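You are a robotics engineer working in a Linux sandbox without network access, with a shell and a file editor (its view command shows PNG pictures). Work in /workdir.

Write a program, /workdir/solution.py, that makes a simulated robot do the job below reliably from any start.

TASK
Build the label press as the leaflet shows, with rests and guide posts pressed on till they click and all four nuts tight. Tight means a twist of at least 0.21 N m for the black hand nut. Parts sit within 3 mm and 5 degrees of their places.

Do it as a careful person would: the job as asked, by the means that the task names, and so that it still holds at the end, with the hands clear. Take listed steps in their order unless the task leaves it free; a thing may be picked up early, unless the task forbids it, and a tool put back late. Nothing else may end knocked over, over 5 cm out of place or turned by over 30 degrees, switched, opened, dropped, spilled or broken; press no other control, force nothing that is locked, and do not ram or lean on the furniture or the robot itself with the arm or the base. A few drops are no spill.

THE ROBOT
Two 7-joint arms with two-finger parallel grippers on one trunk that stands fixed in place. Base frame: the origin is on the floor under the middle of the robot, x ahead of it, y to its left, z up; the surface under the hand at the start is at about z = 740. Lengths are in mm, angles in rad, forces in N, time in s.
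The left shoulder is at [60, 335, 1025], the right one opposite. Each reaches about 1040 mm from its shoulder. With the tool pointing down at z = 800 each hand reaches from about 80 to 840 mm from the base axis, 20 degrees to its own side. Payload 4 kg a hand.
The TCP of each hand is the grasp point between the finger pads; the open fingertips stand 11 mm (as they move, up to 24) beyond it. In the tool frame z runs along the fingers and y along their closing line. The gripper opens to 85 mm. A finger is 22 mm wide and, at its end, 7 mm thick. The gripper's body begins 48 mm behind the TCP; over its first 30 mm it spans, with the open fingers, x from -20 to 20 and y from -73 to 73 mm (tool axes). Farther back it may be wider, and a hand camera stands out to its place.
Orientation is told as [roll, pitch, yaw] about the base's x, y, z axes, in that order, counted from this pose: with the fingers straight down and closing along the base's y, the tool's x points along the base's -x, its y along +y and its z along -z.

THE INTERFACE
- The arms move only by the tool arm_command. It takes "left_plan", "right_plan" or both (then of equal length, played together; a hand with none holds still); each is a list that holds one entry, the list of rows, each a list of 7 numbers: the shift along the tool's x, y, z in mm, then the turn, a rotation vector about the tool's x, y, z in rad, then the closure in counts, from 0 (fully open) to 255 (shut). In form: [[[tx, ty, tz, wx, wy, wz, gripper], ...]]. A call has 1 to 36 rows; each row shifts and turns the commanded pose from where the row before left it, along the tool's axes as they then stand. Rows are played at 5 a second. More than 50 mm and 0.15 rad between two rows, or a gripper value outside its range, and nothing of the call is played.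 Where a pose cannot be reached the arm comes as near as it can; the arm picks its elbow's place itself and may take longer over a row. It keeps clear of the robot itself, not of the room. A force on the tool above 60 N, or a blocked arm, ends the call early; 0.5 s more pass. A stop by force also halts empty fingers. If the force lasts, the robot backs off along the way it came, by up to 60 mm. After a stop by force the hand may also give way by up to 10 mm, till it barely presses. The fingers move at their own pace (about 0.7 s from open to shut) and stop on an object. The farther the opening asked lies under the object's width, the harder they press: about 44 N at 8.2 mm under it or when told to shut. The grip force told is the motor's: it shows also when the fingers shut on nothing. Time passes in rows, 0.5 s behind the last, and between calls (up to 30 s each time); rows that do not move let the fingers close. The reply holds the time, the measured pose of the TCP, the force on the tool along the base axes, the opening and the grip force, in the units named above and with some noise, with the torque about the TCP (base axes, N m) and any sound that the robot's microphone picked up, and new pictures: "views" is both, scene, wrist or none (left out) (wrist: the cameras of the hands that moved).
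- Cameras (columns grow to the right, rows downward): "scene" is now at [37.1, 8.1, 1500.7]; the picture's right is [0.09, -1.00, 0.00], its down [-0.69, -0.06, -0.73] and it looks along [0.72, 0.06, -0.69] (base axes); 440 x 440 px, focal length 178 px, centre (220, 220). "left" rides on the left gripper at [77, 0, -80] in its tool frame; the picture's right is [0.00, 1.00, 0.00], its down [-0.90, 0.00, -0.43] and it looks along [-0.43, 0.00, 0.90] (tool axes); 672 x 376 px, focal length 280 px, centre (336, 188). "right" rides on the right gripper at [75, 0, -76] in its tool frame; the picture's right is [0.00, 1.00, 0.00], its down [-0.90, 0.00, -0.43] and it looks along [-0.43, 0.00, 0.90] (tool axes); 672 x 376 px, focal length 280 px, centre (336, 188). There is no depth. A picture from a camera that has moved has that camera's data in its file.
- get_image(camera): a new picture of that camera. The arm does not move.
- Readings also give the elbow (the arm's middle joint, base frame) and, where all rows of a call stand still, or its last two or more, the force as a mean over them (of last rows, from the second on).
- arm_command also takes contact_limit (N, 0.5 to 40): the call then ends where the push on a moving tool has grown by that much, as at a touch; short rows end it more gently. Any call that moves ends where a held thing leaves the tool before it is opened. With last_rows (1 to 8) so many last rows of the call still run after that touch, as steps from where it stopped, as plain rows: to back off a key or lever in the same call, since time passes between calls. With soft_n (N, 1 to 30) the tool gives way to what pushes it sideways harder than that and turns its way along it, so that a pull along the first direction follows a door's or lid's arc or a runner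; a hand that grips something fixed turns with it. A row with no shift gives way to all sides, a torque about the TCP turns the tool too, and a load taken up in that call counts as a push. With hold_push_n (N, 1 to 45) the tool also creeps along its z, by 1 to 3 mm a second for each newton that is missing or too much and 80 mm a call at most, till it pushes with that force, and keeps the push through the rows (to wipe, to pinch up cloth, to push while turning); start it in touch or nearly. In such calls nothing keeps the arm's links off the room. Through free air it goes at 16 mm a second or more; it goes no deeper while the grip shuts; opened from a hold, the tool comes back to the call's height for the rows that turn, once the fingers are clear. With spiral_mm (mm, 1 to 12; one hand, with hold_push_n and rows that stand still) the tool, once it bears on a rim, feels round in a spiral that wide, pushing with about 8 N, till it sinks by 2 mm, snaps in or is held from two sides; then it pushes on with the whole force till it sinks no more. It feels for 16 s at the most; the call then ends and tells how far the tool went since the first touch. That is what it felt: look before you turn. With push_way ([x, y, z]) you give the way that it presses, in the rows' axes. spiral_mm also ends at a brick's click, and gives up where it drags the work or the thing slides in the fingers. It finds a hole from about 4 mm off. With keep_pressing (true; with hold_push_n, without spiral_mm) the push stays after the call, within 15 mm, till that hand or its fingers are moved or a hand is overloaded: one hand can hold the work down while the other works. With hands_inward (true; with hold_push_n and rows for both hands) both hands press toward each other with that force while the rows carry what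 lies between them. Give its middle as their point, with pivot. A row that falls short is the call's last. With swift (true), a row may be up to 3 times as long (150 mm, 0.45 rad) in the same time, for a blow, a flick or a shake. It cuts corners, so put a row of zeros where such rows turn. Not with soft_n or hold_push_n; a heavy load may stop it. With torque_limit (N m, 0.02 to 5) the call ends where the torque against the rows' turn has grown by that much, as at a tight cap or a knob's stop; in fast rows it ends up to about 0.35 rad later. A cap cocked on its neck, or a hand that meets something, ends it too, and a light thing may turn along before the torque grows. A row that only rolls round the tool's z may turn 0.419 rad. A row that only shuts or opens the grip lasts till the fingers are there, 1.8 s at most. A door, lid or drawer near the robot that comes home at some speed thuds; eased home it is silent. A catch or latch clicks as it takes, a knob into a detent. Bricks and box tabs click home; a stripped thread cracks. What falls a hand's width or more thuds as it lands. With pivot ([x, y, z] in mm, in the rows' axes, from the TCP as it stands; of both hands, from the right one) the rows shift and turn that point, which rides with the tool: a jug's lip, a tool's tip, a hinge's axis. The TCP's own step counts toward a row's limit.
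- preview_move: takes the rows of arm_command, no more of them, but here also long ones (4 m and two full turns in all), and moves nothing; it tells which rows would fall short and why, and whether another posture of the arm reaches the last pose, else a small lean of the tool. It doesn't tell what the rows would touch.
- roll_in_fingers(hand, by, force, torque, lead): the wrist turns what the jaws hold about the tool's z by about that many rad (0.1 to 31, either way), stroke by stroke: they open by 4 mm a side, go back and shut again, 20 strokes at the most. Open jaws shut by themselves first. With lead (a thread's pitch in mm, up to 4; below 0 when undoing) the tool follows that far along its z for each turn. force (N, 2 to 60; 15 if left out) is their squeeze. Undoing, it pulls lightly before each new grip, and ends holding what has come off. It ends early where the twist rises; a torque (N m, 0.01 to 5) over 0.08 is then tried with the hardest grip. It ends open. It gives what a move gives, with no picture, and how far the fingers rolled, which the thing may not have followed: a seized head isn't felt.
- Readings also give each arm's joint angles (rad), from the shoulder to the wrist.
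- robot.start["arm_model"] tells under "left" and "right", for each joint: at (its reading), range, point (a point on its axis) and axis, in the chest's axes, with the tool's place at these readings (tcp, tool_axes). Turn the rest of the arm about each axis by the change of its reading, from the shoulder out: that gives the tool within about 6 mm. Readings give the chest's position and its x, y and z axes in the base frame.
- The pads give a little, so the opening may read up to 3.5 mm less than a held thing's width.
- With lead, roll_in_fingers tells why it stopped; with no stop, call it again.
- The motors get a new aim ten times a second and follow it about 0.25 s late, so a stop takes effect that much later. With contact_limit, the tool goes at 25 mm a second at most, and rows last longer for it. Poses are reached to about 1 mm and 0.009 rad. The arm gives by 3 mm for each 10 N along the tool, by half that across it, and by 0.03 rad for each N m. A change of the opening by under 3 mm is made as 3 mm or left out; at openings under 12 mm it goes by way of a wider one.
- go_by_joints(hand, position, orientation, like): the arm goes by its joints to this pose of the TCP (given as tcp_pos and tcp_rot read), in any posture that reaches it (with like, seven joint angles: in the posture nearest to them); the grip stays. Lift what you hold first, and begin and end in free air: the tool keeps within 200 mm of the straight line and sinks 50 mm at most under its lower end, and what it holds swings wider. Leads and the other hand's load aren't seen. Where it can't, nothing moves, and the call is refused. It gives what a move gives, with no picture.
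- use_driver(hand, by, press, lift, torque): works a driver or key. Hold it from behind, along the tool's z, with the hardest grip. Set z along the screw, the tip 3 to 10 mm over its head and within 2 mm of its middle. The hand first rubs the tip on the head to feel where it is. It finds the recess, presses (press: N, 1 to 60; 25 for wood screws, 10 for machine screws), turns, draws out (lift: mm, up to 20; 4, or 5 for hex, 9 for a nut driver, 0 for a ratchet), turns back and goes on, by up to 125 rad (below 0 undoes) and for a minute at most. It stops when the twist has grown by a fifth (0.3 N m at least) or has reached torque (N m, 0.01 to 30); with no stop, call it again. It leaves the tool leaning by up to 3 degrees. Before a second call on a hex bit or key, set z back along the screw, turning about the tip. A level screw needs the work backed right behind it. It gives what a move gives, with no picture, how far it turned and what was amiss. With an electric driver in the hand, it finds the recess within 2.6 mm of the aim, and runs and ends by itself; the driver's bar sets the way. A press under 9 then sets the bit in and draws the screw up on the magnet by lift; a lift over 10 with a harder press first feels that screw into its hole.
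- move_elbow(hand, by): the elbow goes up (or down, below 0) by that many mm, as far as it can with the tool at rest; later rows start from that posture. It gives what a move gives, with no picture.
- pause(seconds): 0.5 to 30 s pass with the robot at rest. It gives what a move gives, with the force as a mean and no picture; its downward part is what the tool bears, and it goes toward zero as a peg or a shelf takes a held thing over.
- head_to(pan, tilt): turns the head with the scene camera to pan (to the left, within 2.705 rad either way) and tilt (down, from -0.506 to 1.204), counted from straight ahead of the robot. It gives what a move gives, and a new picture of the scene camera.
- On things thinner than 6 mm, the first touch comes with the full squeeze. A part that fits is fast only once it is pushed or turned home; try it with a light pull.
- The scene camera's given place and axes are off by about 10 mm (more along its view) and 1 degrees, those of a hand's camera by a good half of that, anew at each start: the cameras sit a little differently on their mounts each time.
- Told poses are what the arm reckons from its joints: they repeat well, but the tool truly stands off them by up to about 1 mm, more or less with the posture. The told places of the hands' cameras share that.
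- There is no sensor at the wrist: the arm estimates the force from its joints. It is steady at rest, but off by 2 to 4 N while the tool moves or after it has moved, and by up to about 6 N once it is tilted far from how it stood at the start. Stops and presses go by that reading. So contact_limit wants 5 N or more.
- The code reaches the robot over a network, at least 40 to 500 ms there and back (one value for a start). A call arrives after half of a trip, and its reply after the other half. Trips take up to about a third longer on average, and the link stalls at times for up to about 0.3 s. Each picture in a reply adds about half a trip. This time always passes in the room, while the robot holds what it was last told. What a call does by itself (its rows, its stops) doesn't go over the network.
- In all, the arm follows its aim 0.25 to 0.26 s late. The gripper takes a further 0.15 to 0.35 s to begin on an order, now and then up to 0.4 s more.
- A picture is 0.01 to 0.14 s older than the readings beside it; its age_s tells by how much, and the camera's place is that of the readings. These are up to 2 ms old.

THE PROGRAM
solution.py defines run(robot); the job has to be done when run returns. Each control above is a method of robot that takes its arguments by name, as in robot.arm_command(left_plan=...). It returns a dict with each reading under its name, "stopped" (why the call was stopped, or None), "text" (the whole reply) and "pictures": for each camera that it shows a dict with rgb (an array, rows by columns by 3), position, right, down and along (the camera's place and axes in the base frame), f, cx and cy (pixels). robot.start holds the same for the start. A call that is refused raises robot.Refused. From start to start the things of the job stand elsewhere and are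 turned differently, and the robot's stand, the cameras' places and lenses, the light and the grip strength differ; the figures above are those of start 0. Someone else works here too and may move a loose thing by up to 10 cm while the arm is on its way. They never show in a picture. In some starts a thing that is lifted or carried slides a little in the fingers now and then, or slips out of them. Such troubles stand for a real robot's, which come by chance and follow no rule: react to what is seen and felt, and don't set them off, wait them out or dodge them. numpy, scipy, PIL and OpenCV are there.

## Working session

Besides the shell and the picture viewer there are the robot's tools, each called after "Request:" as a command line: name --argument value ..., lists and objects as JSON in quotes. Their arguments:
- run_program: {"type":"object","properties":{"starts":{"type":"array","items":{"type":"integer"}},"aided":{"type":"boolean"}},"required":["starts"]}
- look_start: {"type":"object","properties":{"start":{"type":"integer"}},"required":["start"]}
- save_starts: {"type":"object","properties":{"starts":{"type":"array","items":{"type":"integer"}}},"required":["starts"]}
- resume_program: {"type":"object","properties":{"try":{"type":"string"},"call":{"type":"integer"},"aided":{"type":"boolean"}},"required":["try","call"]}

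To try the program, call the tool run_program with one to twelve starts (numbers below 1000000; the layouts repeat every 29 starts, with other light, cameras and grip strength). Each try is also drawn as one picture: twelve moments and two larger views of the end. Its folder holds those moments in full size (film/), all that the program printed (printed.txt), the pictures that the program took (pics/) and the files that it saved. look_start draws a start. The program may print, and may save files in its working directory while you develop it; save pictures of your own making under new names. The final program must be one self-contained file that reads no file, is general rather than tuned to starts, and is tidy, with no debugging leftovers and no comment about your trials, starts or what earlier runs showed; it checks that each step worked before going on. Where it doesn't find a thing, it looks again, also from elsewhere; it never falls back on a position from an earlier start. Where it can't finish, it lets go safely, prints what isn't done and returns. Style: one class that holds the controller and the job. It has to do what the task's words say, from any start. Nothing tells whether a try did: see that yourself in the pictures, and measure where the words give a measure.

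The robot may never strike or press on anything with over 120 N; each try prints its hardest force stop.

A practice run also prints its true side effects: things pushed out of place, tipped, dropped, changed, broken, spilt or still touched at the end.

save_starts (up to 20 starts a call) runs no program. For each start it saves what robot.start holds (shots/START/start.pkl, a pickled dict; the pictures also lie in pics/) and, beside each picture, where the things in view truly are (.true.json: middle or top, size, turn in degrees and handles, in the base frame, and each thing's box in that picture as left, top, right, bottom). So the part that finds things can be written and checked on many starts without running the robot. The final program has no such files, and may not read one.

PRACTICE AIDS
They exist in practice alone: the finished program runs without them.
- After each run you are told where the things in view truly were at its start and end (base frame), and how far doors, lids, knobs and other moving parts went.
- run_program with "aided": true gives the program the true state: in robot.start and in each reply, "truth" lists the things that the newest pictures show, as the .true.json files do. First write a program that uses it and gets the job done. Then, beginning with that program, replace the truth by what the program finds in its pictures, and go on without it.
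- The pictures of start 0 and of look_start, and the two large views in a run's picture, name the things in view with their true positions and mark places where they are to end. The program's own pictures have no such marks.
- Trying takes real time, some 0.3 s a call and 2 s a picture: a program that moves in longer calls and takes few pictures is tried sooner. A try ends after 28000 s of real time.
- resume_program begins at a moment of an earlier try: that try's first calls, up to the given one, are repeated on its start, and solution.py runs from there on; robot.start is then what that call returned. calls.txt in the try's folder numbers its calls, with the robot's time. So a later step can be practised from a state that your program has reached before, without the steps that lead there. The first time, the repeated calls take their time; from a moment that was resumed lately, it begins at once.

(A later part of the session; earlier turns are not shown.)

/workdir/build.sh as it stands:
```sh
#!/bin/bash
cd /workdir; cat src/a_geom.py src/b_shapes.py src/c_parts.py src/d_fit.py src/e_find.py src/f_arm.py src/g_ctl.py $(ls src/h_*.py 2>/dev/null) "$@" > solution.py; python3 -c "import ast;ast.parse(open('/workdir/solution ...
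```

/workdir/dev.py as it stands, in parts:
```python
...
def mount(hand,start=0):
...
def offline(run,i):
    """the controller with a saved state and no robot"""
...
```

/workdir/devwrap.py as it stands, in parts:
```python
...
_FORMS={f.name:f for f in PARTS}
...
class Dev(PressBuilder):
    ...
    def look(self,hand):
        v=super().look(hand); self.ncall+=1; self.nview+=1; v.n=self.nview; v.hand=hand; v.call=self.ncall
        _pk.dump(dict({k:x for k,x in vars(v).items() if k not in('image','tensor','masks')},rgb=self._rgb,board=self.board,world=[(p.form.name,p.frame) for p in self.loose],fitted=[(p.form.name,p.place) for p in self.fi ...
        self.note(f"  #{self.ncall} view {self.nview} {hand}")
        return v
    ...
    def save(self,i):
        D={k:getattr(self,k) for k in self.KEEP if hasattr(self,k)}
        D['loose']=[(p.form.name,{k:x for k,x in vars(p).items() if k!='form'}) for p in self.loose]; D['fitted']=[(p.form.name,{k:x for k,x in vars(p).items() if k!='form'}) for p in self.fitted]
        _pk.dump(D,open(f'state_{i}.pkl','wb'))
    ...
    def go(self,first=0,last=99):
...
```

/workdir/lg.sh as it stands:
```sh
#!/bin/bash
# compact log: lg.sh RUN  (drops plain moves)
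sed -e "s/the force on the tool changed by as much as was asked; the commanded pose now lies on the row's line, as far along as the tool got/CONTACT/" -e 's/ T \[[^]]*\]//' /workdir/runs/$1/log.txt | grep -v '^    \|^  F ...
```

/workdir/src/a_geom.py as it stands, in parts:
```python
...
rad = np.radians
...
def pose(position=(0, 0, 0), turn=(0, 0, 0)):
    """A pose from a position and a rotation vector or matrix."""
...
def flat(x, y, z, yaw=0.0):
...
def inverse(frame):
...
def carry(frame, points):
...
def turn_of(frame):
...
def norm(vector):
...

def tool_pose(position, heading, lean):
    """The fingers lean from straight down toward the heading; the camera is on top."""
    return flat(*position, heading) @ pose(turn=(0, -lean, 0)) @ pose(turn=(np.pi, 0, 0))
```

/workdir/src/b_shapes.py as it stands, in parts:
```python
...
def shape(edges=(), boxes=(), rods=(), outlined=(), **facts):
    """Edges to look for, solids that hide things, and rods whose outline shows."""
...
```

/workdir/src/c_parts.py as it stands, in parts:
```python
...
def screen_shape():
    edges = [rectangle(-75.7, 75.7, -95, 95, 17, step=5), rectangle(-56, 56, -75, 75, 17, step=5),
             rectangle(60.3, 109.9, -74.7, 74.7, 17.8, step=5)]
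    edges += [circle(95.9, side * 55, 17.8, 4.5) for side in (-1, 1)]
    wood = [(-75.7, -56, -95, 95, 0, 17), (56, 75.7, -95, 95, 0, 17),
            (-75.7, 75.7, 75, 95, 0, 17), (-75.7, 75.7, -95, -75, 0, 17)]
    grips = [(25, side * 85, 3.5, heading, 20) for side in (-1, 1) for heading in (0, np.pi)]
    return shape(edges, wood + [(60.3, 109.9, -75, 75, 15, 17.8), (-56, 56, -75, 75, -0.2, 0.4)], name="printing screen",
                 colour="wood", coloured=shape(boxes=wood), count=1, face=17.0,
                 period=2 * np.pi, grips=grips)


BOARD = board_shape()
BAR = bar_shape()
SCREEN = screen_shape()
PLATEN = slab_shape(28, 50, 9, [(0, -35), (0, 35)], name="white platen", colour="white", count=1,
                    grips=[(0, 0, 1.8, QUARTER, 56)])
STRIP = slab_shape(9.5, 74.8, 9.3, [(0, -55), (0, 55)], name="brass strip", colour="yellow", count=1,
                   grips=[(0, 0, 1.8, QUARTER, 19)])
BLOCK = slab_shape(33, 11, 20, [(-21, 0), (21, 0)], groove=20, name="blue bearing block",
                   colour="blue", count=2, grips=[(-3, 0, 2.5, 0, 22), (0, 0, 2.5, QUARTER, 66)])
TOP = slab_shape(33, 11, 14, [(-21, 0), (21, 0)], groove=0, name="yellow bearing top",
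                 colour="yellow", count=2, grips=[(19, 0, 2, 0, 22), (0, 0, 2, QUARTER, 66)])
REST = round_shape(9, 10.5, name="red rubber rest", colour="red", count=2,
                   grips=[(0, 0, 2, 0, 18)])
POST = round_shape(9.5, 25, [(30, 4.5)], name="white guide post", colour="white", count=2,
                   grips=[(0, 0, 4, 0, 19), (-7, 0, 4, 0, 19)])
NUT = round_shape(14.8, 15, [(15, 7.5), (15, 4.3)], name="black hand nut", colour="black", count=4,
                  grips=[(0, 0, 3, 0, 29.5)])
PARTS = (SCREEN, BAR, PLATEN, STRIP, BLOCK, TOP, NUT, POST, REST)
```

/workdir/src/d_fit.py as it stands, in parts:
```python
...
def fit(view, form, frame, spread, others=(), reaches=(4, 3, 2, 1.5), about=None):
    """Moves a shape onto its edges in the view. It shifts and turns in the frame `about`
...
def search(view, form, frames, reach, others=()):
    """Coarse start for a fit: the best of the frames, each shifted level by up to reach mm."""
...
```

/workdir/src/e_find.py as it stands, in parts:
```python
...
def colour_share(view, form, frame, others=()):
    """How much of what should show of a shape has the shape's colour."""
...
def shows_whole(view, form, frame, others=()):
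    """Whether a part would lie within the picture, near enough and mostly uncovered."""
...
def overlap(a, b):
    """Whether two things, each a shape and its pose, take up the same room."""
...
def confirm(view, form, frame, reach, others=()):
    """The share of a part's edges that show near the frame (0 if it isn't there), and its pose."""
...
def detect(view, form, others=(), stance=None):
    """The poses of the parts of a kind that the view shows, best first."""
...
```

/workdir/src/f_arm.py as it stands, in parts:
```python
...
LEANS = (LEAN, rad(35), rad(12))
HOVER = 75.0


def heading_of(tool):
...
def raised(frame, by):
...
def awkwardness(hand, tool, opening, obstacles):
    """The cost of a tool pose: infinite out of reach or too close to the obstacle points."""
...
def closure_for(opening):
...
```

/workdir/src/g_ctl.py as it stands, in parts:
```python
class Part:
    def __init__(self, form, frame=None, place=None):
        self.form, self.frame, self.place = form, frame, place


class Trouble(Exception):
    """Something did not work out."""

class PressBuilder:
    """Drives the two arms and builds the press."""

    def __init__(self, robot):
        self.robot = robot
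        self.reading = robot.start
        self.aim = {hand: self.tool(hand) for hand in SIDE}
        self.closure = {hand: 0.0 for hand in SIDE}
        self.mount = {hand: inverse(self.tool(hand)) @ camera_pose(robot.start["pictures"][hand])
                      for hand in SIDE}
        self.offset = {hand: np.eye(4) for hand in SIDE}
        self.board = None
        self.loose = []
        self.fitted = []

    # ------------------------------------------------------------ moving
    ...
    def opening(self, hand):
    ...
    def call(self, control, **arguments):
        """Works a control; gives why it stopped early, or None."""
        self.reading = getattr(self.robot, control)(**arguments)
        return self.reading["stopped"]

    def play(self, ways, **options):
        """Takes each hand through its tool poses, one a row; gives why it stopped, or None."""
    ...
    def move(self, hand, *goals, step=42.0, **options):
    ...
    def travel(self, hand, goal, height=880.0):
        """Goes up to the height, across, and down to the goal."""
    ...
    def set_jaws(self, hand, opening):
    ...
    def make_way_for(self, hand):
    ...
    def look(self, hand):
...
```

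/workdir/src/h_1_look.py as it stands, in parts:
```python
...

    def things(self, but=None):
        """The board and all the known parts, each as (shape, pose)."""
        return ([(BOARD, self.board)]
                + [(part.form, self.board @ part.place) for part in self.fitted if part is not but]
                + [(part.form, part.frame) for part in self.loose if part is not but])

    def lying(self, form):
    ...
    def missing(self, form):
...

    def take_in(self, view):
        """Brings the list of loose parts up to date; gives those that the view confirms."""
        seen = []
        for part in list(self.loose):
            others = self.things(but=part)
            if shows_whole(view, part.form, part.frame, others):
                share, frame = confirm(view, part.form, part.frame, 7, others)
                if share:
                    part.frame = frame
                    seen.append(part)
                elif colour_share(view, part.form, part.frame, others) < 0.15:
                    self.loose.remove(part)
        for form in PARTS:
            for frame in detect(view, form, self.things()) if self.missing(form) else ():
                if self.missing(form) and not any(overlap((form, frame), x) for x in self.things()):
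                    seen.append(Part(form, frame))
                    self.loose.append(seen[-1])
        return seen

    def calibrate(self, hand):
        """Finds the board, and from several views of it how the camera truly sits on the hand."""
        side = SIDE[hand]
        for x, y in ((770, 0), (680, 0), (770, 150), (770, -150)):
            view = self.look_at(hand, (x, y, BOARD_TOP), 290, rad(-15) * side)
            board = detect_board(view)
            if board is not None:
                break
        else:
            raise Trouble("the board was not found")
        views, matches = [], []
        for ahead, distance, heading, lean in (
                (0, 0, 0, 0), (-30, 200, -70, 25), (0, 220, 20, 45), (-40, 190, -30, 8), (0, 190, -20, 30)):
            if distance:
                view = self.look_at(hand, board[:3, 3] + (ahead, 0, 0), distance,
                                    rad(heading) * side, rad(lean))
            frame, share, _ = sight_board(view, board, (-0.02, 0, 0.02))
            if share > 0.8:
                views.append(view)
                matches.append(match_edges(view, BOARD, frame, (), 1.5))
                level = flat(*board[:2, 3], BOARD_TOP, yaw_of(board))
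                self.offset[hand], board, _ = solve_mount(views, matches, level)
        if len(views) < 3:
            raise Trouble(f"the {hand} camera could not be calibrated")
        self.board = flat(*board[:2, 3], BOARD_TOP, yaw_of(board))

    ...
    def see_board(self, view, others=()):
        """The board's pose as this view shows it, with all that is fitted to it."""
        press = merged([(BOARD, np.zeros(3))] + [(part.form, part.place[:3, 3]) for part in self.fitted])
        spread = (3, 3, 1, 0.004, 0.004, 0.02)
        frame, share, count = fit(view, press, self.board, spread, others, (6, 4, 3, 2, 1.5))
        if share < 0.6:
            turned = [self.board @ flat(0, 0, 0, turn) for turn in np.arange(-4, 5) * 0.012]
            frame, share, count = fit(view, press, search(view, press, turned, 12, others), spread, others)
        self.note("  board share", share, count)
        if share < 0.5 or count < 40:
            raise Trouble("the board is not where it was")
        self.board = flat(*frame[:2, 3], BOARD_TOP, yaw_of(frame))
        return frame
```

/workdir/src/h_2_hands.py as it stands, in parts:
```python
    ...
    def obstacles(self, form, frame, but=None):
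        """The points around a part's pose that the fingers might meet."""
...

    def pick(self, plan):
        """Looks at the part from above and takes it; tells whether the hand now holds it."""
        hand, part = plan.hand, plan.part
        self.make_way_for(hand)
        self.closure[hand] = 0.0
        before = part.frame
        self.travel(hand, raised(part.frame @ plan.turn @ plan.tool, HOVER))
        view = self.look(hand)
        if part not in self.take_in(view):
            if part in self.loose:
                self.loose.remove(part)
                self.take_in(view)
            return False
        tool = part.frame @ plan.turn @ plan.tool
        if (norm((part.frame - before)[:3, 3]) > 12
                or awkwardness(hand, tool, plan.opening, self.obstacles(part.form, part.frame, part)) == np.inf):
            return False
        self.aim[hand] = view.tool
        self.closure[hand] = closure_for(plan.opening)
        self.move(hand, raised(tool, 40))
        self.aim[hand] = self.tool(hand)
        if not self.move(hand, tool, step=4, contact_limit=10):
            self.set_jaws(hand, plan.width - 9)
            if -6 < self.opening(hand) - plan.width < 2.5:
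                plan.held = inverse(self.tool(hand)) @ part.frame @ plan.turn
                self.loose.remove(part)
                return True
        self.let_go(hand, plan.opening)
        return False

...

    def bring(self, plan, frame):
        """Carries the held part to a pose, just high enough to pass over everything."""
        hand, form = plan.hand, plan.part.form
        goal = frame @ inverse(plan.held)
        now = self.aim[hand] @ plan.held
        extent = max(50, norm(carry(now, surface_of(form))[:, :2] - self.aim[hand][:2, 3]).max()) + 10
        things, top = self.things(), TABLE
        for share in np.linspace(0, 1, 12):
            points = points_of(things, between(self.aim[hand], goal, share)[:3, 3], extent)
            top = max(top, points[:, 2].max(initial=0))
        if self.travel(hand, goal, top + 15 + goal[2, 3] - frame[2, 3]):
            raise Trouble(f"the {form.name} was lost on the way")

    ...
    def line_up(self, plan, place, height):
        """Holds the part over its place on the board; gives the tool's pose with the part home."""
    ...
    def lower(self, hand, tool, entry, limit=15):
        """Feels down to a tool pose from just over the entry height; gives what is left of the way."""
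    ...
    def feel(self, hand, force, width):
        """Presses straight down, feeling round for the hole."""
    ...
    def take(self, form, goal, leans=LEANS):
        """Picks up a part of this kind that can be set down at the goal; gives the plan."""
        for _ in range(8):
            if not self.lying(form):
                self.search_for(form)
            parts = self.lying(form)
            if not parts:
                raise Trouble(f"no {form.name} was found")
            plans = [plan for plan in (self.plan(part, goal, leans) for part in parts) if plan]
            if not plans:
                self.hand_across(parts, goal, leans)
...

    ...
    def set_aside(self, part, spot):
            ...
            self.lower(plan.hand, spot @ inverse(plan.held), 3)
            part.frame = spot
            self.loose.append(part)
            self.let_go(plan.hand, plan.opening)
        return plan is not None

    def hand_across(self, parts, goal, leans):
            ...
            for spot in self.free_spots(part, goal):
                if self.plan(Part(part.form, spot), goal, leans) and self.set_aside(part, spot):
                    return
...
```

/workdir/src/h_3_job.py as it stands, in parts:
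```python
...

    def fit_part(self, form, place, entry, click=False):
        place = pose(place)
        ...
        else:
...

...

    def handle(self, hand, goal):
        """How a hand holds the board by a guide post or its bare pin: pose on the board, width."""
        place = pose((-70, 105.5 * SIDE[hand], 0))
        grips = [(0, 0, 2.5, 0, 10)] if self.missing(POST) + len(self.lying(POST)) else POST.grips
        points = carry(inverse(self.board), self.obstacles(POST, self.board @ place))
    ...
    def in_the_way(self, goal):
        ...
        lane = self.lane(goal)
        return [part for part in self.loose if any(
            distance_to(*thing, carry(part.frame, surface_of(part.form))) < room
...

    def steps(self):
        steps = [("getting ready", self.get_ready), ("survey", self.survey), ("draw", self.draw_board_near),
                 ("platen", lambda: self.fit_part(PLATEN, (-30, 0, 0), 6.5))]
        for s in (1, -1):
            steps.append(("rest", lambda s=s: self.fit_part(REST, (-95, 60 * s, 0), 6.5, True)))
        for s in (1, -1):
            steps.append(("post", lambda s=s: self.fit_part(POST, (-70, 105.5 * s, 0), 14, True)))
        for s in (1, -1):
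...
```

```bash
cd /workdir && cp -r src src_v1 && python3 - <<'EOF'
import re
p='src/c_parts.py'; s=open(p).read()
s=s.replace('''    return shape(edges, wood + [(60.3, 109.9, -75, 75, 15, 17.8), (-56, 56, -75, 75, -0.2, 0.4)], name="printing screen",
                 colour="wood", coloured=shape(boxes=wood), count=1, face=17.0,
                 period=2 * np.pi, grips=grips)''','''    boxes = wood + [(60.3, 109.9, -75, 75, 15, 17.8), (-56, 56, -75, 75, -0.2, 0.4)]
    return shape(edges, boxes, name="printing screen", colour="wood", coloured=shape(boxes=wood),
                 count=1, face=17.0, period=2 * np.pi, grips=grips)''')
s=s.replace('''PARTS = (SCREEN, BAR, PLATEN, STRIP, BLOCK, TOP, NUT, POST, REST)
''','''PARTS = (SCREEN, BAR, PLATEN, STRIP, BLOCK, TOP, NUT, POST, REST)

# The leaflet's steps: the part, its place on the board, and the height over that place at
# which it first meets its pins or studs.
STEPS = (
    (PLATEN, (-30, 0, 0), 6.5),
    (REST, (-95, 60, 0), 6.5), (REST, (-95, -60, 0), 6.5),
    (POST, (-70, 105.5, 0), 14), (POST, (-70, -105.5, 0), 14),
    (BLOCK, (85, 112, 0), 45.5), (BLOCK, (85, -112, 0), 45.5),
    (BAR, (73, 0, 14), 8),
    (TOP, (85, 112, 20), 25.5), (TOP, (85, -112, 20), 25.5),
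    (NUT, (106, -112, 34), 11.5), (NUT, (106, 112, 34), 11.5),
    (SCREEN, (-27.9, 0, 10), 25),
    (STRIP, (68, 0, 27.5), 22.5),
    (NUT, (68, -55, 37), 13), (NUT, (68, 55, 37), 13),
)
''')
open(p,'w').write(s)

p='src/g_ctl.py'; s=open(p).read()
a=s.index('class Part:'); b=s.index('class PressBuilder')
s=s[:a]+s[b:]
s=s.replace('''        self.loose = []
        self.fitted = []
''','''        self.parts = [SimpleNamespace(form=form, frame=None, place=None)
                      for form in PARTS for _ in range(form.count)]
        self.held = None
''')
s=s.replace('''    """Drives the two arms and builds the press."""''','''    """Drives the two arms and builds the press. A loose part has a frame, a fitted one a place
    on the board, an unseen one neither. What does not work out raises RuntimeError."""''')
open(p,'w').write(s)

p='src/h_1_look.py'; s=open(p).read()
a=s.index('    def things('); b=s.index('    def calibrate')
s=s[:a]+'''    def loose(self, form=None):
        return [part for part in self.parts if part.frame is not None and form in (None, part.form)]

    def fitted(self):
        return [part for part in self.parts if part.place is not None]

    def unseen(self, form):
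        return [part for part in self.parts if part.form is form and part.frame is None
                and part.place is None and not (self.held and self.held.part is part)]

    def things(self, but=None):
        """The board and all the known parts, each as (shape, pose)."""
        return ([(BOARD, self.board)]
                + [(part.form, self.board @ part.place) for part in self.fitted() if part is not but]
                + [(part.form, part.frame) for part in self.loose() if part is not but])

    def take_in(self, view, wanted=None):
        """Brings the poses of the loose parts up to date; the wanted one has to show."""
        for part in self.loose():
            others = self.things(but=part)
            if part is wanted or shows_whole(view, part.form, part.frame, others):
                share, frame = confirm(view, part.form, part.frame, 7, others)
                if share:
                    part.frame = frame
                elif part is wanted or colour_share(view, part.form, part.frame, others) < 0.15:
                    part.frame = None
        for form in PARTS:
            for frame in detect(view, form, self.things()) if self.unseen(form) else ():
                if self.unseen(form) and not any(overlap((form, frame), x) for x in self.things()):
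                    self.unseen(form)[0].frame = frame

'''+s[b:]
s=s.replace('Trouble(','RuntimeError(').replace('self.missing(form)','self.unseen(form)').replace('for part in self.fitted]','for part in self.fitted()]')
s=s.replace('form in (None, part.form)]','(form is None or part.form is form)]')
open(p,'w').write(s)

p='src/h_2_hands.py'; s=open(p).read()
s=s.replace('Trouble(','RuntimeError(').replace('self.lying(','self.loose(')
a=s.index('    def pick('); b=s.index('    def bring')
s=s[:a]+'''    def lookout(self, hand, tool, form, frame):
        """The tool pose, raised till its camera has all of a part in the picture."""
        for height in np.arange(HOVER, 200, 25):
            camera = raised(tool, height) @ self.mount[hand]
            local = carry(inverse(camera) @ frame, form.edges[:, :3])
            if (np.abs(local[:, :2]) < local[:, 2:] * (1.05, 0.55)).all():
                break
        return raised(tool, height)

    def pick(self, plan):
        """Looks at the part from above and takes it; tells whether the hand now holds it."""
        hand, part, before = plan.hand, plan.part, plan.part.frame
        self.make_way_for(hand)
        self.closure[hand] = 0.0
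        self.travel(hand, self.lookout(hand, before @ plan.turn @ plan.tool, part.form, before))
        view = self.look(hand)
        self.take_in(view, part)
        if part.frame is None or not alike(before, part.frame, 12, 0.3):
            return False
        tool = part.frame @ plan.turn @ plan.tool
        if awkwardness(hand, tool, plan.opening, self.obstacles(part.form, part.frame, part)) == np.inf:
            return False
        self.aim[hand] = view.tool
        self.closure[hand] = closure_for(plan.opening)
        self.move(hand, raised(tool, 40))
        self.aim[hand] = self.tool(hand)
        if not self.move(hand, tool, step=4, contact_limit=10):
            self.set_jaws(hand, plan.width - 9)
            if self.grips(plan):
                plan.held = inverse(self.tool(hand)) @ part.frame @ plan.turn
                self.held, part.frame = plan, None
                return True
        self.let_go(hand, plan.opening)
        return False

    def grips(self, plan):
        return -6 < self.opening(plan.hand) - plan.width < 2.5

    def let_go(self, hand, opening):
        self.held = None
        self.set_jaws(hand, opening)
        self.move(hand, raised(self.aim[hand], HOVER))

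'''+s[b:]
s=s.replace('''            part.frame = spot
            self.loose.append(part)
''','''            part.frame = spot
''').replace('Part(part.form, spot)','SimpleNamespace(form=part.form, frame=spot)')
open(p,'w').write(s)

p='src/a_geom.py'; s=open(p).read()
s=s.replace('''def tool_pose(''','''def alike(a, b, distance, angle):
    return norm((a - b)[:3, 3]) < distance and norm(turn_of(inverse(a) @ b)) < angle


def tool_pose(''')
open(p,'w').write(s)

p='src/h_3_job.py'; s=open(p).read()
s=s.replace('Trouble(','RuntimeError(')
a=s.index('    def fit_part('); b=s.index('    def handle')
s=s[:a]+'''    def put_on(self, plan, place, entry):
        """Sets the held part onto its pins or studs; rests and posts are pressed till they click."""
        hand, form = plan.hand, plan.part.form
        clicks = form is REST or form is POST
        for _ in range(4):
            tool = self.line_up(plan, place, entry + 12)
            left = self.lower(hand, tool, entry)
            if clicks or left > 2:
                self.feel(hand, 35 if clicks else 12, 3)
                left = self.tool(hand)[2, 3] - tool[2, 3]
                self.note("felt", left)
            if self.snapped if clicks else left < 2:
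                return
            self.move(hand, raised(tool, entry + 12), step=8)
        raise RuntimeError(f"the {form.name} would not go on")

    def screw_on(self, plan, place, entry):
        """Sets the held nut onto its stud and turns it till it is tight."""
        hand = plan.hand
        tool = self.line_up(plan, place, entry + 12)
        if self.lower(hand, raised(tool, entry - 7), 7, 7) > 5:
            self.feel(hand, 8, 3)
        tool = pose([*self.tool(hand)[:2, 3], tool[2, 3]], tool[:3, :3])
        self.held = None
        for _ in range(6):
            turned, tight = self.roll(hand)
            self.note("rolled", turned, tight, "left", self.tool(hand)[2, 3] - tool[2, 3])
            if tight and turned < 0.3:
                return
            self.move(hand, raised(tool, 3), step=4)
        raise RuntimeError("a nut would not come tight")

    def roll(self, hand):
        """Screws down, then unwinds the open hand; gives the turn and whether the twist rose."""
        before = self.reading[hand + "_joint angles"][6]
        stopped = self.call("roll_in_fingers", hand=hand, by=31, lead=1.25, torque=TWIST)
        turned = float(re.search(r"fingers rolled: (\\S+)", self.reading["text"])[1])
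        self.aim[hand], self.closure[hand] = self.tool(hand), closure_for(self.opening(hand))
        back = before - self.reading[hand + "_joint angles"][6]
        turns = np.linspace(0, back, int(abs(back) / 0.35) + 2)
        self.play({hand: [self.aim[hand] @ flat(0, 0, 0, turn) for turn in turns[1:]]})
        return turned, "rose to the torque" in (stopped or "")

    def fit_part(self, form, place, entry):
        goal = self.board @ place
        plan = self.take(form, raised(goal, entry), (0.0,)) if form is NUT else self.take(form, goal)
        self.bring(plan, raised(self.board @ place @ plan.goal_turn, entry + 12))
        self.snapped = False
        (self.screw_on if form is NUT else self.put_on)(plan, place, entry)
        self.let_go(plan.hand, max(plan.width + 8, self.opening(plan.hand)))
        self.check(plan, place)

    def check(self, plan, place):
        """Makes sure from a picture that a part sits in its place."""
        hand, form = plan.hand, plan.part.form
        self.set_jaws(hand, 85)
        view = self.look(hand)
        seat = self.see_board(view, [(form, self.board @ place)]) @ place
        frame, share, _ = fit(view, form, seat, (2, 2, 2, 0.02, 0.02, 0.02), self.things())
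        self.note("check", form.name, share, (inverse(seat) @ frame)[:3, 3], np.degrees(turn_of(inverse(seat) @ frame)))
        if share < 0.5 or not alike(seat, frame, 3.5, rad(5)):
            raise RuntimeError(f"the {form.name} does not sit in its place")
        plan.part.place = place

'''+s[b:]
s=s.replace('''grips = [(0, 0, 2.5, 0, 10)] if self.missing(POST) + len(self.lying(POST)) else POST.grips''','''capped = any(alike(part.place, place, 1, 1) for part in self.fitted())
        grips = POST.grips if capped else [(0, 0, 2.5, 0, 10)]''')
s=s.replace('for part in self.loose if any','for part in self.loose() if any')
a=s.index('    def steps(')
s=s[:a]+'''    def steps(self):
        return ([("getting ready", self.get_ready), ("survey", self.survey), ("draw", self.draw_board_near)]
                + [(form.name, lambda a=(form, pose(place), entry): self.fit_part(*a)) for form, place, entry in STEPS])

    def note(self, *a):
        pass
'''
open(p,'w').write(s)

p='src/g_ctl.py'; s=open(p).read()
s=s.replace('''        self.reading = getattr(self.robot, control)(**arguments)
''','''        self.reading = getattr(self.robot, control)(**arguments)
        self.snapped |= bool(re.search(r"heard:.*(snap|click)", self.reading["text"]))
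''').replace('''        self.held = None
''','''        self.held = None
        self.snapped = False
''')
open(p,'w').write(s)
p='src/a_geom.py'; s=open(p).read(); s='import re\n'+s; open(p,'w').write(s)
p='src/f_arm.py'; s=open(p).read(); s=s.replace('HOVER = 75.0\n','HOVER = 75.0\nTWIST = 0.42\n'); open(p,'w').write(s)

p='devwrap.py'; s=open(p).read()
s=s.replace("world=[(p.form.name,p.frame) for p in self.loose],fitted=[(p.form.name,p.place) for p in self.fitted]","world=[(p.form.name,p.frame) for p in self.loose()],fitted=[(p.form.name,p.place) for p in self.fitted()]")
a=s.index('    def take_in'); b=s.index('    def pick')
s=s[:a]+'''    def take_in(self,view,*a,**k):
        was=[p.frame for p in self.parts]; super().take_in(view,*a,**k)
        ch=[(p.form.name.split()[-1],None if w is None else w[:2,3].round().tolist(),None if p.frame is None else p.frame[:2,3].round().tolist()) for p,w in zip(self.parts,was) if (w is None)!=(p.frame is None) or (w is not None and norm((w-p.frame)[:3,3])>6)]
        if ch: self.note('  take_in',' '.join(f'{n}:{a}->{b}' for n,a,b in ch))
'''+s[b:]
a=s.index("        D['loose']="); b=s.index('    def go(')
s=s[:a]+'''        D['parts']=[(p.form.name,{k:x for k,x in vars(p).items() if k!='form'}) for p in self.parts]
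        _pk.dump(D,open(f'state_{i}.pkl','wb'))
    def load(self,D):
        D=dict(D); self.held=None; self.snapped=False
        if 'loose' in D: D['parts']=D.pop('loose')+D.pop('fitted')
        for k,x in D.items(): setattr(self,k,[SimpleNamespace(form=_FORMS[n],**d) for n,d in x] if k=='parts' else x)
'''+s[b:]
open('devwrap.py','w').write(s)
EOF
grep -h -o "heard[^|]*" runs/0*/log.txt | cut -c1-150 | sort | uniq -c; python3 mkres.py 014_start0 15 && ./build.sh devwrap.py t_res.py; python3 - <<'EOF'
from dev import *
G,b=offline('014_start0',15)
print([(p.form.name,p.frame is not None,p.place is not None) for p in b.parts])
pl=b.plan(b.loose(G.SCREEN)[0],b.board@pose((-27.9,0,10))); print(pl.hand,pl.cost,pl.tool,pl.turn,pl.goal_turn)
print(b.lookout(pl.hand,pl.part.frame@pl.turn@pl.tool,G.SCREEN,pl.part.frame))
print(b.aim['left'],np.degrees(G.heading_of(b.aim['left'])))
EOF
```

```text
      3 heard: snap stopped in row 5 (left hand): it sank and bears again, or is held from two sides; the commanded pose is now the measured one
      1 heard: snap stopped in row 5 (right hand): it sank and bears again, or is held from two sides; the commanded pose is now the measured one
resume 014_start0 call 275
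[('printing screen', True, False), ('black hand nut', True, False), ('black hand nut', True, False), ('brass strip', True, False), ('white platen', False, True), ('red rubber rest', False, True), ('red rubber rest', False, True), ('white guide post', False, True), ('white guide post', False, True), ('blue bearing block', False, True), ('blue bearing block', False, True), ('hinge bar', False, True), ('yellow bearing top', False, True), ('yellow bearing top', False, True), ('black hand nut', False, True), ('black hand nut', False, True)]
left 2.729486699638555 [[ 0.91 -0.    0.42 20.46]
 [ 0.   -1.   -0.   85.  ]
 [ 0.42  0.   -0.91 30.69]
 [ 0.    0.    0.    1.  ]] [[1. 0. 0. 0.]
 [0. 1. 0. 0.]
 [0. 0. 1. 0.]
 [0. 0. 0. 1.]] [[1. 0. 0. 0.]
 [0. 1. 0. 0.]
 [0. 0. 1. 0.]
 [0. 0. 0. 1.]]
[[  0.91   0.04   0.42 776.42]
 [  0.04  -1.     0.02 410.71]
 [  0.42   0.    -0.91 895.52]
 [  0.     0.     0.     1.  ]]
[[  0.51  -0.86   0.01 709.99]
 [ -0.86  -0.51   0.01  95.62]
 [ -0.    -0.01  -1.   906.6 ]
 [  0.     0.     0.     1.  ]] -59.5095540529376
```

Request:
resume_program --try "014_start0" --call 275

```text
start 0: the program ran to its end; ended at 1532 s after 87 calls; force stops 0; side effects: none; picture: runs/015_start0/film.png
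truly, at the start (base frame, mm): press board middle [798.0, -9.0, 776.0], turned -87.0 degrees; white platen middle [570.0, 260.0, 745.0], turned -80.0 degrees; hinge bar middle [847.0, -337.0, 759.0], turned -88.0 degrees; printing screen middle [776.0, 325.0, 750.0], turned -88.0 degrees; brass strip middle [595.0, -4.0, 745.0], turned -66.0 degrees; blue bearing block middle [738.0, -208.0, 750.0], turned -88.0 degrees; yellow bearing top middle [764.0, -330.0, 747.0], turned -100.0 degrees; blue bearing block middle [751.0, -278.0, 750.0], turned -84.0 degrees; yellow bearing top middle [715.0, -399.0, 747.0], turned -83.0 degrees; red rubber rest middle [568.0, 344.0, 746.0], turned -73.0 degrees; red rubber rest middle [618.0, 365.0, 746.0], turned -102.0 degrees; white guide post middle [591.0, 153.0, 755.0], turned -108.0 degrees; white guide post middle [552.0, -130.0, 755.0], turned -68.0 degrees; black hand nut middle [606.0, -203.0, 748.0], turned -77.0 degrees; black hand nut middle [677.0, -271.0, 748.0], turned -92.0 degrees; black hand nut middle [685.0, -327.0, 748.0], turned -108.0 degrees
truly, at the end (base frame, mm): press board middle [614.0, -21.0, 776.0], turned -88.0 degrees; hinge bar middle [686.0, -20.0, 799.0], turned -88.0 degrees; printing screen middle [602.0, -22.0, 788.0], turned -88.0 degrees; brass strip middle [681.0, -19.0, 801.0], turned -88.0 degrees; blue bearing block middle [695.0, 94.0, 776.0], turned -88.0 degrees; yellow bearing top middle [694.0, 93.0, 793.0], turned -88.0 degrees; blue bearing block middle [703.0, -130.0, 776.0], turned -88.0 degrees; yellow bearing top middle [703.0, -130.0, 793.0], turned 92.0 degrees; white guide post middle [548.0, -129.0, 781.0], turned -120.0 degrees; white guide post middle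 [540.0, 82.0, 781.0], turned -34.0 degrees; black hand nut middle [716.0, 94.0, 808.0], turned -72.0 degrees; black hand nut middle [679.0, 35.0, 814.0], turned -122.0 degrees; black hand nut middle [724.0, -129.0, 808.0], turned -109.0 degrees; black hand nut middle [683.0, -75.0, 814.0], turned -78.0 degrees; leaflet middle [1066.0, 89.0, 873.0], turned -86.0 degrees
done; calls 362 t 1531.70
```

```bash
cd /workdir && ./lg.sh 015_start0 | cut -c1-250
```

```text
=== step 15 printing screen after call 275 t 994.00
pick printing screen <759.4 325.0 739.8 | 0.0 0.0 2.3> left cost 2.73 w 20 36 hd 2 lean 25
  #276 997.4 l 12 [776.8 411.2 895.8] hd 2 err [0.4 0.5 0.3] [-0.1  0.1 -0.2] F [1.3, 0.5, 0.0] op 85.1/0.0 
  #277 view 73 left
  #278 999.7 l 6 [776.4 410.3 810.3] hd 2 err [ 0.5 -0.3 -0.1] [-0.1 -0.3  0.1] F [1.3, -1.1, -0.3] op 36.1/0.1 
  #279 1002.7 l 11 [776.2 410.8 771.1] hd 2 err [0.3 0.2 0.7] [-0.1  0.1  0.1] F [0.4, -1.8, -0.6] op 36.1/0.0 
  #280 1004.3 l 1 [776.2 410.9 771.2] hd 2 err [0.3 0.3 0.8] [-0.   0.1  0.2] F [0.5, -1.5, -0.7] op 20.0/36.7 
picked True
  #281 1009.2 l 21 [600.5  67.6 843.3] hd 0 err [ 0.7 -0.3 -0.7] [-0.   0.3 -0.3] F [0.3, -0.7, -2.3] op 20.0/36.1 
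  #282 view 74 left
  held <580.4 -16.3 811.9 | 0.0 0.3 0.1> moved [ 0.64  1.36 -0.06] [ 0.   -0.   -0.02]
  board share 0.74 278.20
  board <608.3 -17.6 765.5 | 0.1 0.1 0.4>
  #283 1011.0 l 3 [599.1  66.7 835.6] hd 1 err [-0.7  0.4  0.5] [ 0.3 -0.3  0.1] F [0.4, 0.2, -3.5] op 20.0/36.4 
  #284 1016.2 l 22 [600.5  65.4 808.6] hd 0 err [ 0.7 -0.9  3. ] [-0.2  0.6 -0.2] F [-2.3, -0.1, 4.4] op 20.0/36.8 
  lowered: left 1.52 off [ 0.67 -0.88]
  #285 1018.0 l 1 [600.4  65.4 808.7] hd 0 err [ 0.6 -0.9  3.1] [-0.4  0.6 -0.1] F [-0.2, -0.8, 0.3] op 27.6/0.2 
  #286 1019.8 l 5 [601.6  66.4 881. ] hd 1 err [1.8 0.1 0.4] [-0.3  0.1  0.4] F [1.1, -2.0, 0.5] op 27.6/0.1 
  #287 1021.5 l 1 [601.5  66.4 880.7] hd 1 err [1.7 0.1 0.1] [-0.3  0.1  0.3] F [0.9, -1.9, 0.5] op 84.9/0.1 
  #288 view 75 left
  board share 0.75 758.30
  board <608.3 -17.4 765.2 | 0.1 0.0 0.4>
check printing screen 0.94 [-0.57 -1.34  2.58] [ 0.21 -0.01 -0.21]
=== step 16 brass strip after call 288 t 1021.50
pick brass strip <720.3 175.2 739.9 | 0.0 0.0 -90.3> left cost 5.71 w 19 35 hd -0 lean 25
  #289 1024.8 l 10 [716.3 175.  842.9] hd 0 err [ 0.5 -0.2 -1. ] [-0.1  0.1  0.3] F [0.0, -2.4, -0.2] op 84.9/0.0 
  #290 view 76 left
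  #291 1026.8 l 4 [716.4 175.6 809.3] hd -0 err [ 0.2 -0.1  0.5] [-0.1  0.1 -0.1] F [0.6, -1.8, 0.3] op 35.2/0.1 
  #292 1029.9 l 12 [716.3 175.6 768.9] hd -0 err [ 0.1 -0.1  0.1] [-0.1  0.1 -0.1] F [1.2, -2.5, 0.0] op 35.2/0.0 
  #293 1031.4 l 1 [716.4 175.5 769.3] hd -0 err [ 0.2 -0.2  0.5] [-0.1  0.1 -0.1] F [1.4, -2.7, 0.3] op 18.9/36.8 
picked True
  #294 1037.0 l 24 [675.2 -12.1 857.3] hd -90 err [-0.9  0.5  0.2] [-0.1 -0.1 -0.1] F [0.6, 0.1, -2.7] op 18.9/36.2 
  #295 view 77 left
  held <676.2 -15.7 827.6 | 0.1 0.1 -179.7> moved [-0.72  0.7  -0.17] [-0.    0.    0.01]
  board share 0.63 581.50
  board <608.1 -17.2 766.9 | 0.6 -0.3 0.8>
  #296 1038.6 l 2 [675.7 -13.6 849.8] hd -89 err [ 0.7 -0.7 -0.1] [ 0.  -0.1  0. ] F [1.2, 0.3, -2.8] op 18.9/36.6 
  #297 1043.3 l 20 [675.3 -12.5 825.2] hd -89 err [0.3 0.4 2.3] [-0.1 -0.1  0. ] F [1.2, -0.9, 0.7] op 18.9/36.4 
  lowered: left 0.78 off [0.34 0.45]
  #298 1045.6 l 1 [675.1 -12.4 825.4] hd -89 err [0.1 0.5 2.5] [-0.1  0.1 -0. ] F [0.7, -0.5, -1.0] op 27.1/0.1 
  #299 1047.3 l 5 [674.4 -12.9 898.4] hd -89 err [-0.6  0.   0.5] [-0.1  0.1 -0. ] F [0.3, -0.5, -0.1] op 27.1/0.1 
  #300 1049.1 l 1 [674.4 -12.8 898. ] hd -89 err [-0.6  0.1  0.1] [-0.1  0.1  0.1] F [0.3, -0.5, -0.1] op 85.1/0.1 
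  #301 view 78 left
  board share 0.74 821.60
  board <607.4 -17.4 766.6 | 0.1 0.7 0.7>
check brass strip 1.00 [-0.23  1.11  1.7 ] [0.54 0.08 0.09]
=== step 17 black hand nut after call 301 t 1049.10
pick black hand nut <630.6 -385.9 739.9 | 0.0 -0.0 -0.0> right cost 1.88 w 29.50 45.50 hd 0 lean 0
  #302 1053.3 l 15 [559.6 400.3 951.1] hd 0 err [-0.4  0.3  1.1] [0.2 0.2 0. ] F [2.1, -1.5, -1.2] op 85.1/0.0 
  #303 1056.0 r 10 [ 630.6 -386.   842.6] hd 0 err [-0.  -0.1  0.4] [0.2 0.  0.2] F [-0.6, 1.4, -1.3] op 85.1/0.1 
  #304 view 79 right
  #305 1058.1 r 4 [ 631.5 -386.1  806.8] hd 0 err [ 0.4 -0.  -0.4] [0.2 0.  0.2] F [-0.1, 0.0, -0.4] op 45.3/0.1 
  #306 1061.0 r 11 [ 631.2 -385.9  766.4] hd -0 err [ 0.1  0.2 -0.8] [-0.3  0.1 -0.3] F [-0.8, 0.0, -1.1] op 45.3/0.0 
  #307 1062.5 r 1 [ 631.3 -385.9  766.6] hd -0 err [ 0.2  0.2 -0.6] [-0.3  0.  -0.3] F [-0.7, -0.1, -0.8] op 29.9/36.4 
picked True
  #308 1067.1 r 19 [677.2 -70.6 852.3] hd 15 err [ 1.   0.7 -1.9] [ 0.1  0.1 -0.4] F [-1.7, -0.9, -1.4] op 29.9/36.8 
  #309 view 80 right
  held <676.9 -70.4 825.3 | 0.1 0.1 15.4> moved [ 0.07  0.39 -0.28] [ 0.   -0.01 -0.  ]
  board share 0.59 1042.80
  board <606.7 -17.0 765.0 | -0.2 -0.0 0.5>
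  #310 1069.1 r 2 [676.2 -72.6 845.9] hd 15 err [ 0.8 -1.1  0.8] [-0.3  0.   0. ] F [-0.5, -0.2, -0.1] op 29.9/37.1 
  #311 1071.8 r 10 [674.4 -71.  839.7] hd 16 err [-1.   0.5  6.1] [ 0.  -0.4  0.5] F [0.0, 0.0, -0.6] op 29.9/36.2 stopped in row 10 (right hand): CONTACT
  lowered: left 4.61 off [-0.99  0.47]
  #312 1134.1 r roll_in_fingers [673.9 -71.4 838.8] hd -144 err [-0.5 -0.4 -0.9] [   0.7    0.3 -159.9] F [-0.8, -0.6, -1.0] op 44.9/0.1 fingers rolled: 15.359 strokes: 6
  #313 1137.6 r 8 [673.4 -70.8 838.8] hd 180 err [-0.5  0.6  0. ] [  0.4  -1.  111.5] F [0.8, 0.9, -0.7] op 44.9/0.0 right hand out of reach, approached as far as the arm can: row 3 (row 3: joint 7 at its end (1 is at the shoulder); short by 1.0 mm a
rolled 15.36 False left 9.71
  #314 1138.5 r 9 [672.1 -69.8 838.8] hd 180 err [-2.3  1.2  6.7] [  0.1  -0.5 164.9] F [0.8, 0.9, -0.7] op 44.9/0.1 right hand out of reach, approached as far as the arm can: row 1 (row 1: joint 7 at its end (1 is at the shoulder); short by 1.0 mm a
  #315 1198.0 r roll_in_fingers [681.7 -73.1 837.5] hd -161 err [ 7.3 -2.1  5.4] [   1.    -0.1 -175.6] F [-0.6, 2.1, -2.0] op 45.3/0.1 fingers rolled: 12.217 strokes: 5
  #316 1198.9 r 1 [681.6 -72.9 838.2] hd -153 err [-0.1  0.2  0.7] [0.  0.1 0.1] F [-2.1, 1.0, -1.6] op 45.3/0.1 
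rolled 12.22 False left 9.11
  #317 1204.4 r 24 [675.1 -70.8 833.5] hd 15 err [0.7 0.2 1.4] [ 0.2 -0.1  0.3] F [0.5, 0.8, -1.1] op 45.3/0.1 
  #318 1261.6 r roll_in_fingers [681.9 -73.5 832.4] hd -29 err [ 7.5 -2.5  0.3] [ -0.3  -0.4 -44.5] F [-0.2, 0.6, -0.8] op 43.7/0.2 fingers rolled: 10.821 strokes: 6 stopped: the twist at the wrist rose to the torque asked for
  #319 1263.2 r 3 [682.2 -73.7 831.8] hd -74 err [ 0.3 -0.2 -0.6] [ 0.3 -0.  -0.3] F [-1.2, 0.3, -2.7] op 43.7/0.1 
rolled 10.82 True left 2.71
  #320 1266.5 r 13 [675.  -70.7 831.7] hd 15 err [ 0.6  0.3 -0.4] [-0.1  0.1  0. ] F [-0.7, -0.4, -2.2] op 43.7/0.2 
  #321 1279.2 r roll_in_fingers [675.2 -72.9 831.3] hd -2 err [ 0.8 -1.9 -0.8] [  0.    0.4 -16.6] F [-0.6, 1.8, -1.3] op 44.9/0.1 fingers rolled: 0.017 strokes: 2 stopped: the twist at the wrist rose to the torque asked for
  #322 1280.2 r 1 [675.5 -73.9 831.7] hd -17 err [ 0.3 -1.   0.4] [ 0.2 -0.1 -0.2] F [0.1, -0.4, -1.1] op 44.9/0.1 
rolled 0.02 True left 2.61
  #323 1281.2 r 1 [675.4 -73.1 831.5] hd -17 err [ 0.2 -0.2  0.2] [ 0.2 -0.1 -0.1] F [0.0, -0.4, -1.7] op 44.9/0.1 
  #324 1282.9 r 5 [675.3 -74.  906.3] hd -17 err [ 0.1 -1.1  0. ] [ 0.2 -0.1 -0.1] F [-0.2, 1.1, -1.7] op 44.9/0.0 
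  #325 1284.5 r 1 [675.3 -73.9 906.2] hd -17 err [ 0.1 -1.  -0.1] [ 0.2 -0.1 -0.1] F [-0.2, 1.0, -1.7] op 84.9/0.1 
  #326 view 81 right
  board share 0.68 979.70
  board <611.2 -20.2 766.4 | -0.2 0.5 2.0>
check black hand nut 0.93 [-0.33 -0.1   0.35] [-0.25 -0.37  0.  ]
=== step 18 black hand nut after call 326 t 1284.50
pick black hand nut <676.7 -270.2 739.9 | -0.0 -0.0 0.0> left cost 2.34 w 29.50 45.50 hd -45 lean 35
  #327 1288.5 r 12 [ 559.4 -400.3  949.4] hd -0 err [-0.6 -0.3 -0.6] [ 0.2  0.  -0.3] F [-0.4, 1.4, 0.4] op 84.9/0.1 
  #328 1293.9 l 23 [ 669.2 -263.9  841.7] hd -45 err [-1.2  0.  -2.3] [0.2 0.3 0.1] F [2.1, -1.7, -1.6] op 85.1/0.0 
  #329 view 82 left
  #330 1295.8 l 4 [ 671.7 -264.   809.1] hd -45 err [-0.   0.2  0.1] [-0.1 -0.1 -0. ] F [1.1, -3.6, -1.7] op 45.3/0.0 
  #331 1299.0 l 12 [ 671.5 -264.   768.7] hd -45 err [-0.2  0.2 -0.3] [ 0.4 -0.1  0. ] F [1.1, -2.6, -2.3] op 45.3/0.1 
  #332 1301.1 l 1 [ 671.6 -264.   769. ] hd -45 err [-0.1  0.2 -0. ] [ 0.4 -0.1  0. ] F [1.1, -2.5, -2.1] op 28.8/43.8 
picked True
  #333 1306.4 l 23 [661.1 176.9 784.6] hd -15 err [-0.1 -0.5  0.5] [ 0.2  0.3 -0.4] F [1.8, -2.3, -0.9] op 28.8/42.6 
  #334 view 83 left
  held <671.0 175.7 755.6 | 0.1 0.3 -15.4> moved [0.92 1.39 0.17] [-0.  0.  0.]
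  #335 1308.2 l 3 [660.1 176.  775.7] hd -15 err [ 0.1 -0.3  0.7] [ 0.2  0.3 -0.4] F [0.7, -2.8, -1.6] op 28.8/42.5 
  #336 1310.5 l 8 [660.7 176.2 768.8] hd -15 err [ 0.7 -0.1  1.3] [ 0.1 -0.4  0.2] F [1.4, -2.2, 2.1] op 28.8/43.2 
  lowered: left -0.16 off [ 0.73 -0.05]
  #337 1312.0 l 1 [660.7 176.3 767.8] hd -15 err [0.7 0.  0.3] [ 0.1 -0.4  0.2] F [1.8, -2.8, -0.5] op 45.3/0.1 
  #338 1313.8 l 5 [660.2 176.3 842.6] hd -15 err [0.2 0.  0.1] [ 0.1 -0.   0.3] F [1.8, -2.7, 0.2] op 45.3/0.0 
pick black hand nut <670.0 175.0 740.0 | 0.0 0.0 -15.0> left cost 5.15 w 29.50 45.50 hd -0 lean 0
  #339 1317.6 l 15 [670.5 175.1 841.6] hd 0 err [ 0.5  0.1 -0.6] [-0.1 -0.1  0.4] F [-0.7, -1.7, 0.4] op 85.1/0.0 
  #340 view 84 left
  #341 1319.5 l 4 [670.7 175.7 807.7] hd -0 err [0.1 0.3 0.5] [ 0.   0.  -0.1] F [0.3, -1.8, -0.5] op 45.3/0.1 
  #342 1322.7 l 12 [670.3 175.6 767. ] hd -0 err [-0.3  0.2 -0.2] [ 0.   0.  -0.2] F [-0.4, -1.8, -0.1] op 45.3/0.0 
  #343 1324.0 l 1 [670.5 175.6 767.3] hd -0 err [-0.1  0.2  0.1] [ 0.   0.  -0.1] F [-0.4, -1.8, 0.0] op 29.9/38.5 
picked True
  #344 1327.8 l 15 [677.4  37.5 854.7] hd -28 err [ 0.2  0.1 -0.1] [0.2 0.2 0.2] F [0.8, 0.7, -0.5] op 29.9/38.2 
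  #345 view 85 left
  held <677.1 38.5 827.2 | 0.1 0.3 -27.8> moved [-0.68  0.93 -0.19] [ 0.   -0.01 -0.  ]
  board share 0.52 942.70
  board <613.1 -20.1 765.7 | -0.1 -0.3 1.5>
  #346 1330.0 l 3 [678.9  36.2 846.4] hd -28 err [-0.8  0.4 -0. ] [-0.2 -0.5  0. ] F [-0.5, -0.5, 0.5] op 29.9/38.5 
  #347 1332.5 l 9 [680.   35.4 840.7] hd -28 err [ 0.3 -0.4  5.8] [ 0.1  0.2 -0.1] F [-0.7, 0.4, 2.2] op 29.9/38.0 stopped in row 8 (left hand): CONTACT
  lowered: left 4.27 off [ 0.35 -0.37]
  #348 1395.4 l roll_in_fingers [679.5  35.4 838.1] hd 172 err [-0.5  0.  -2.6] [   0.7    0.2 -160.4] F [0.3, -0.9, 0.0] op 44.9/0.0 fingers rolled: 15.359 strokes: 6
  #349 1398.5 l 8 [678.8  35.1 837.7] hd -36 err [-0.7 -0.3 -0.4] [-0.2  0.4  0.3] F [-0.1, -2.4, 0.3] op 44.9/0.1 
rolled 15.36 False left 7.27
  #350 1399.9 l 3 [680.1  35.5 833.8] hd -28 err [0.1 0.1 0.4] [0.1 0.2 0.2] F [-1.4, -1.0, -0.4] op 44.9/0.1 
  #351 1463.6 l roll_in_fingers [679.2  35.6 830.9] hd -177 err [-0.8  0.2 -2.5] [   0.7   -0.2 -149.6] F [0.7, -0.5, -1.3] op 43.7/0.0 fingers rolled: 15.184 strokes: 6
  #352 1466.5 l 7 [679.2  35.4 830.1] hd -47 err [ 0.  -0.2 -0.8] [ 0.   0.3 -0.2] F [-0.8, -0.1, -1.1] op 43.7/0.1 
rolled 15.18 False left -0.33
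  #353 1468.1 l 4 [680.3  34.4 833.6] hd -28 err [ 0.3 -1.   0.2] [-0.1  0.  -0.5] F [-0.3, -1.8, -1.4] op 43.7/0.1 
  #354 1510.8 l roll_in_fingers [678.9  35.6 832.4] hd -44 err [-1.1  0.2 -1. ] [ -0.1   0.7 -16.5] F [0.3, -0.1, 0.1] op 43.2/0.1 fingers rolled: 7.348 strokes: 5 stopped: the twist at the wrist rose to the torque asked for
  #355 1511.7 l 1 [678.9  35.6 832.3] hd -36 err [ 0.   0.  -0.1] [-0.2  0.1  0.1] F [1.0, 0.2, 0.6] op 43.2/0.2 
rolled 7.35 True left 1.87
  #356 1513.1 l 3 [679.8  35.8 833.7] hd -28 err [-0.2  0.4  0.3] [-0.2  0.1  0.1] F [1.2, -1.2, -0.6] op 42.8/0.1 
  #357 1526.3 l roll_in_fingers [679.2  35.4 834. ] hd -47 err [-0.8  0.   0.6] [  0.2   0.  -18.7] F [0.7, -1.3, 0.2] op 45.3/0.0 fingers rolled: 0.297 strokes: 2 stopped: the twist at the wrist rose to the torque asked for
  #358 1527.3 l 1 [679.2  35.8 834.2] hd -29 err [0.  0.4 0.2] [-0.2  0.   0.4] F [0.6, -2.1, -0.6] op 45.3/0.1 
rolled 0.30 True left 3.77
  #359 1528.4 l 1 [679.2  35.4 834.1] hd -29 err [0.  0.  0.1] [-0.2  0.   0.2] F [0.5, -2.0, -0.9] op 45.3/0.1 
  #360 1530.1 l 5 [679.   35.4 909.4] hd -29 err [-0.2  0.   0.4] [-0.2  0.   0.2] F [-0.6, -0.5, 0.4] op 45.3/0.0 
  #361 1531.7 l 1 [679.1  35.4 909.3] hd -29 err [-0.1  0.   0.3] [-0.2  0.   0.2] F [-0.7, -0.5, 0.4] op 85.1/0.1 
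  #362 view 86 left
  board share 0.63 1112.20
  board <614.2 -20.9 766.4 | 0.1 -0.7 1.6>
check black hand nut 0.94 [-0.74  0.72  0.21] [-0.53 -0.02 -0.  ]
done; calls 362 t 1531.70
```

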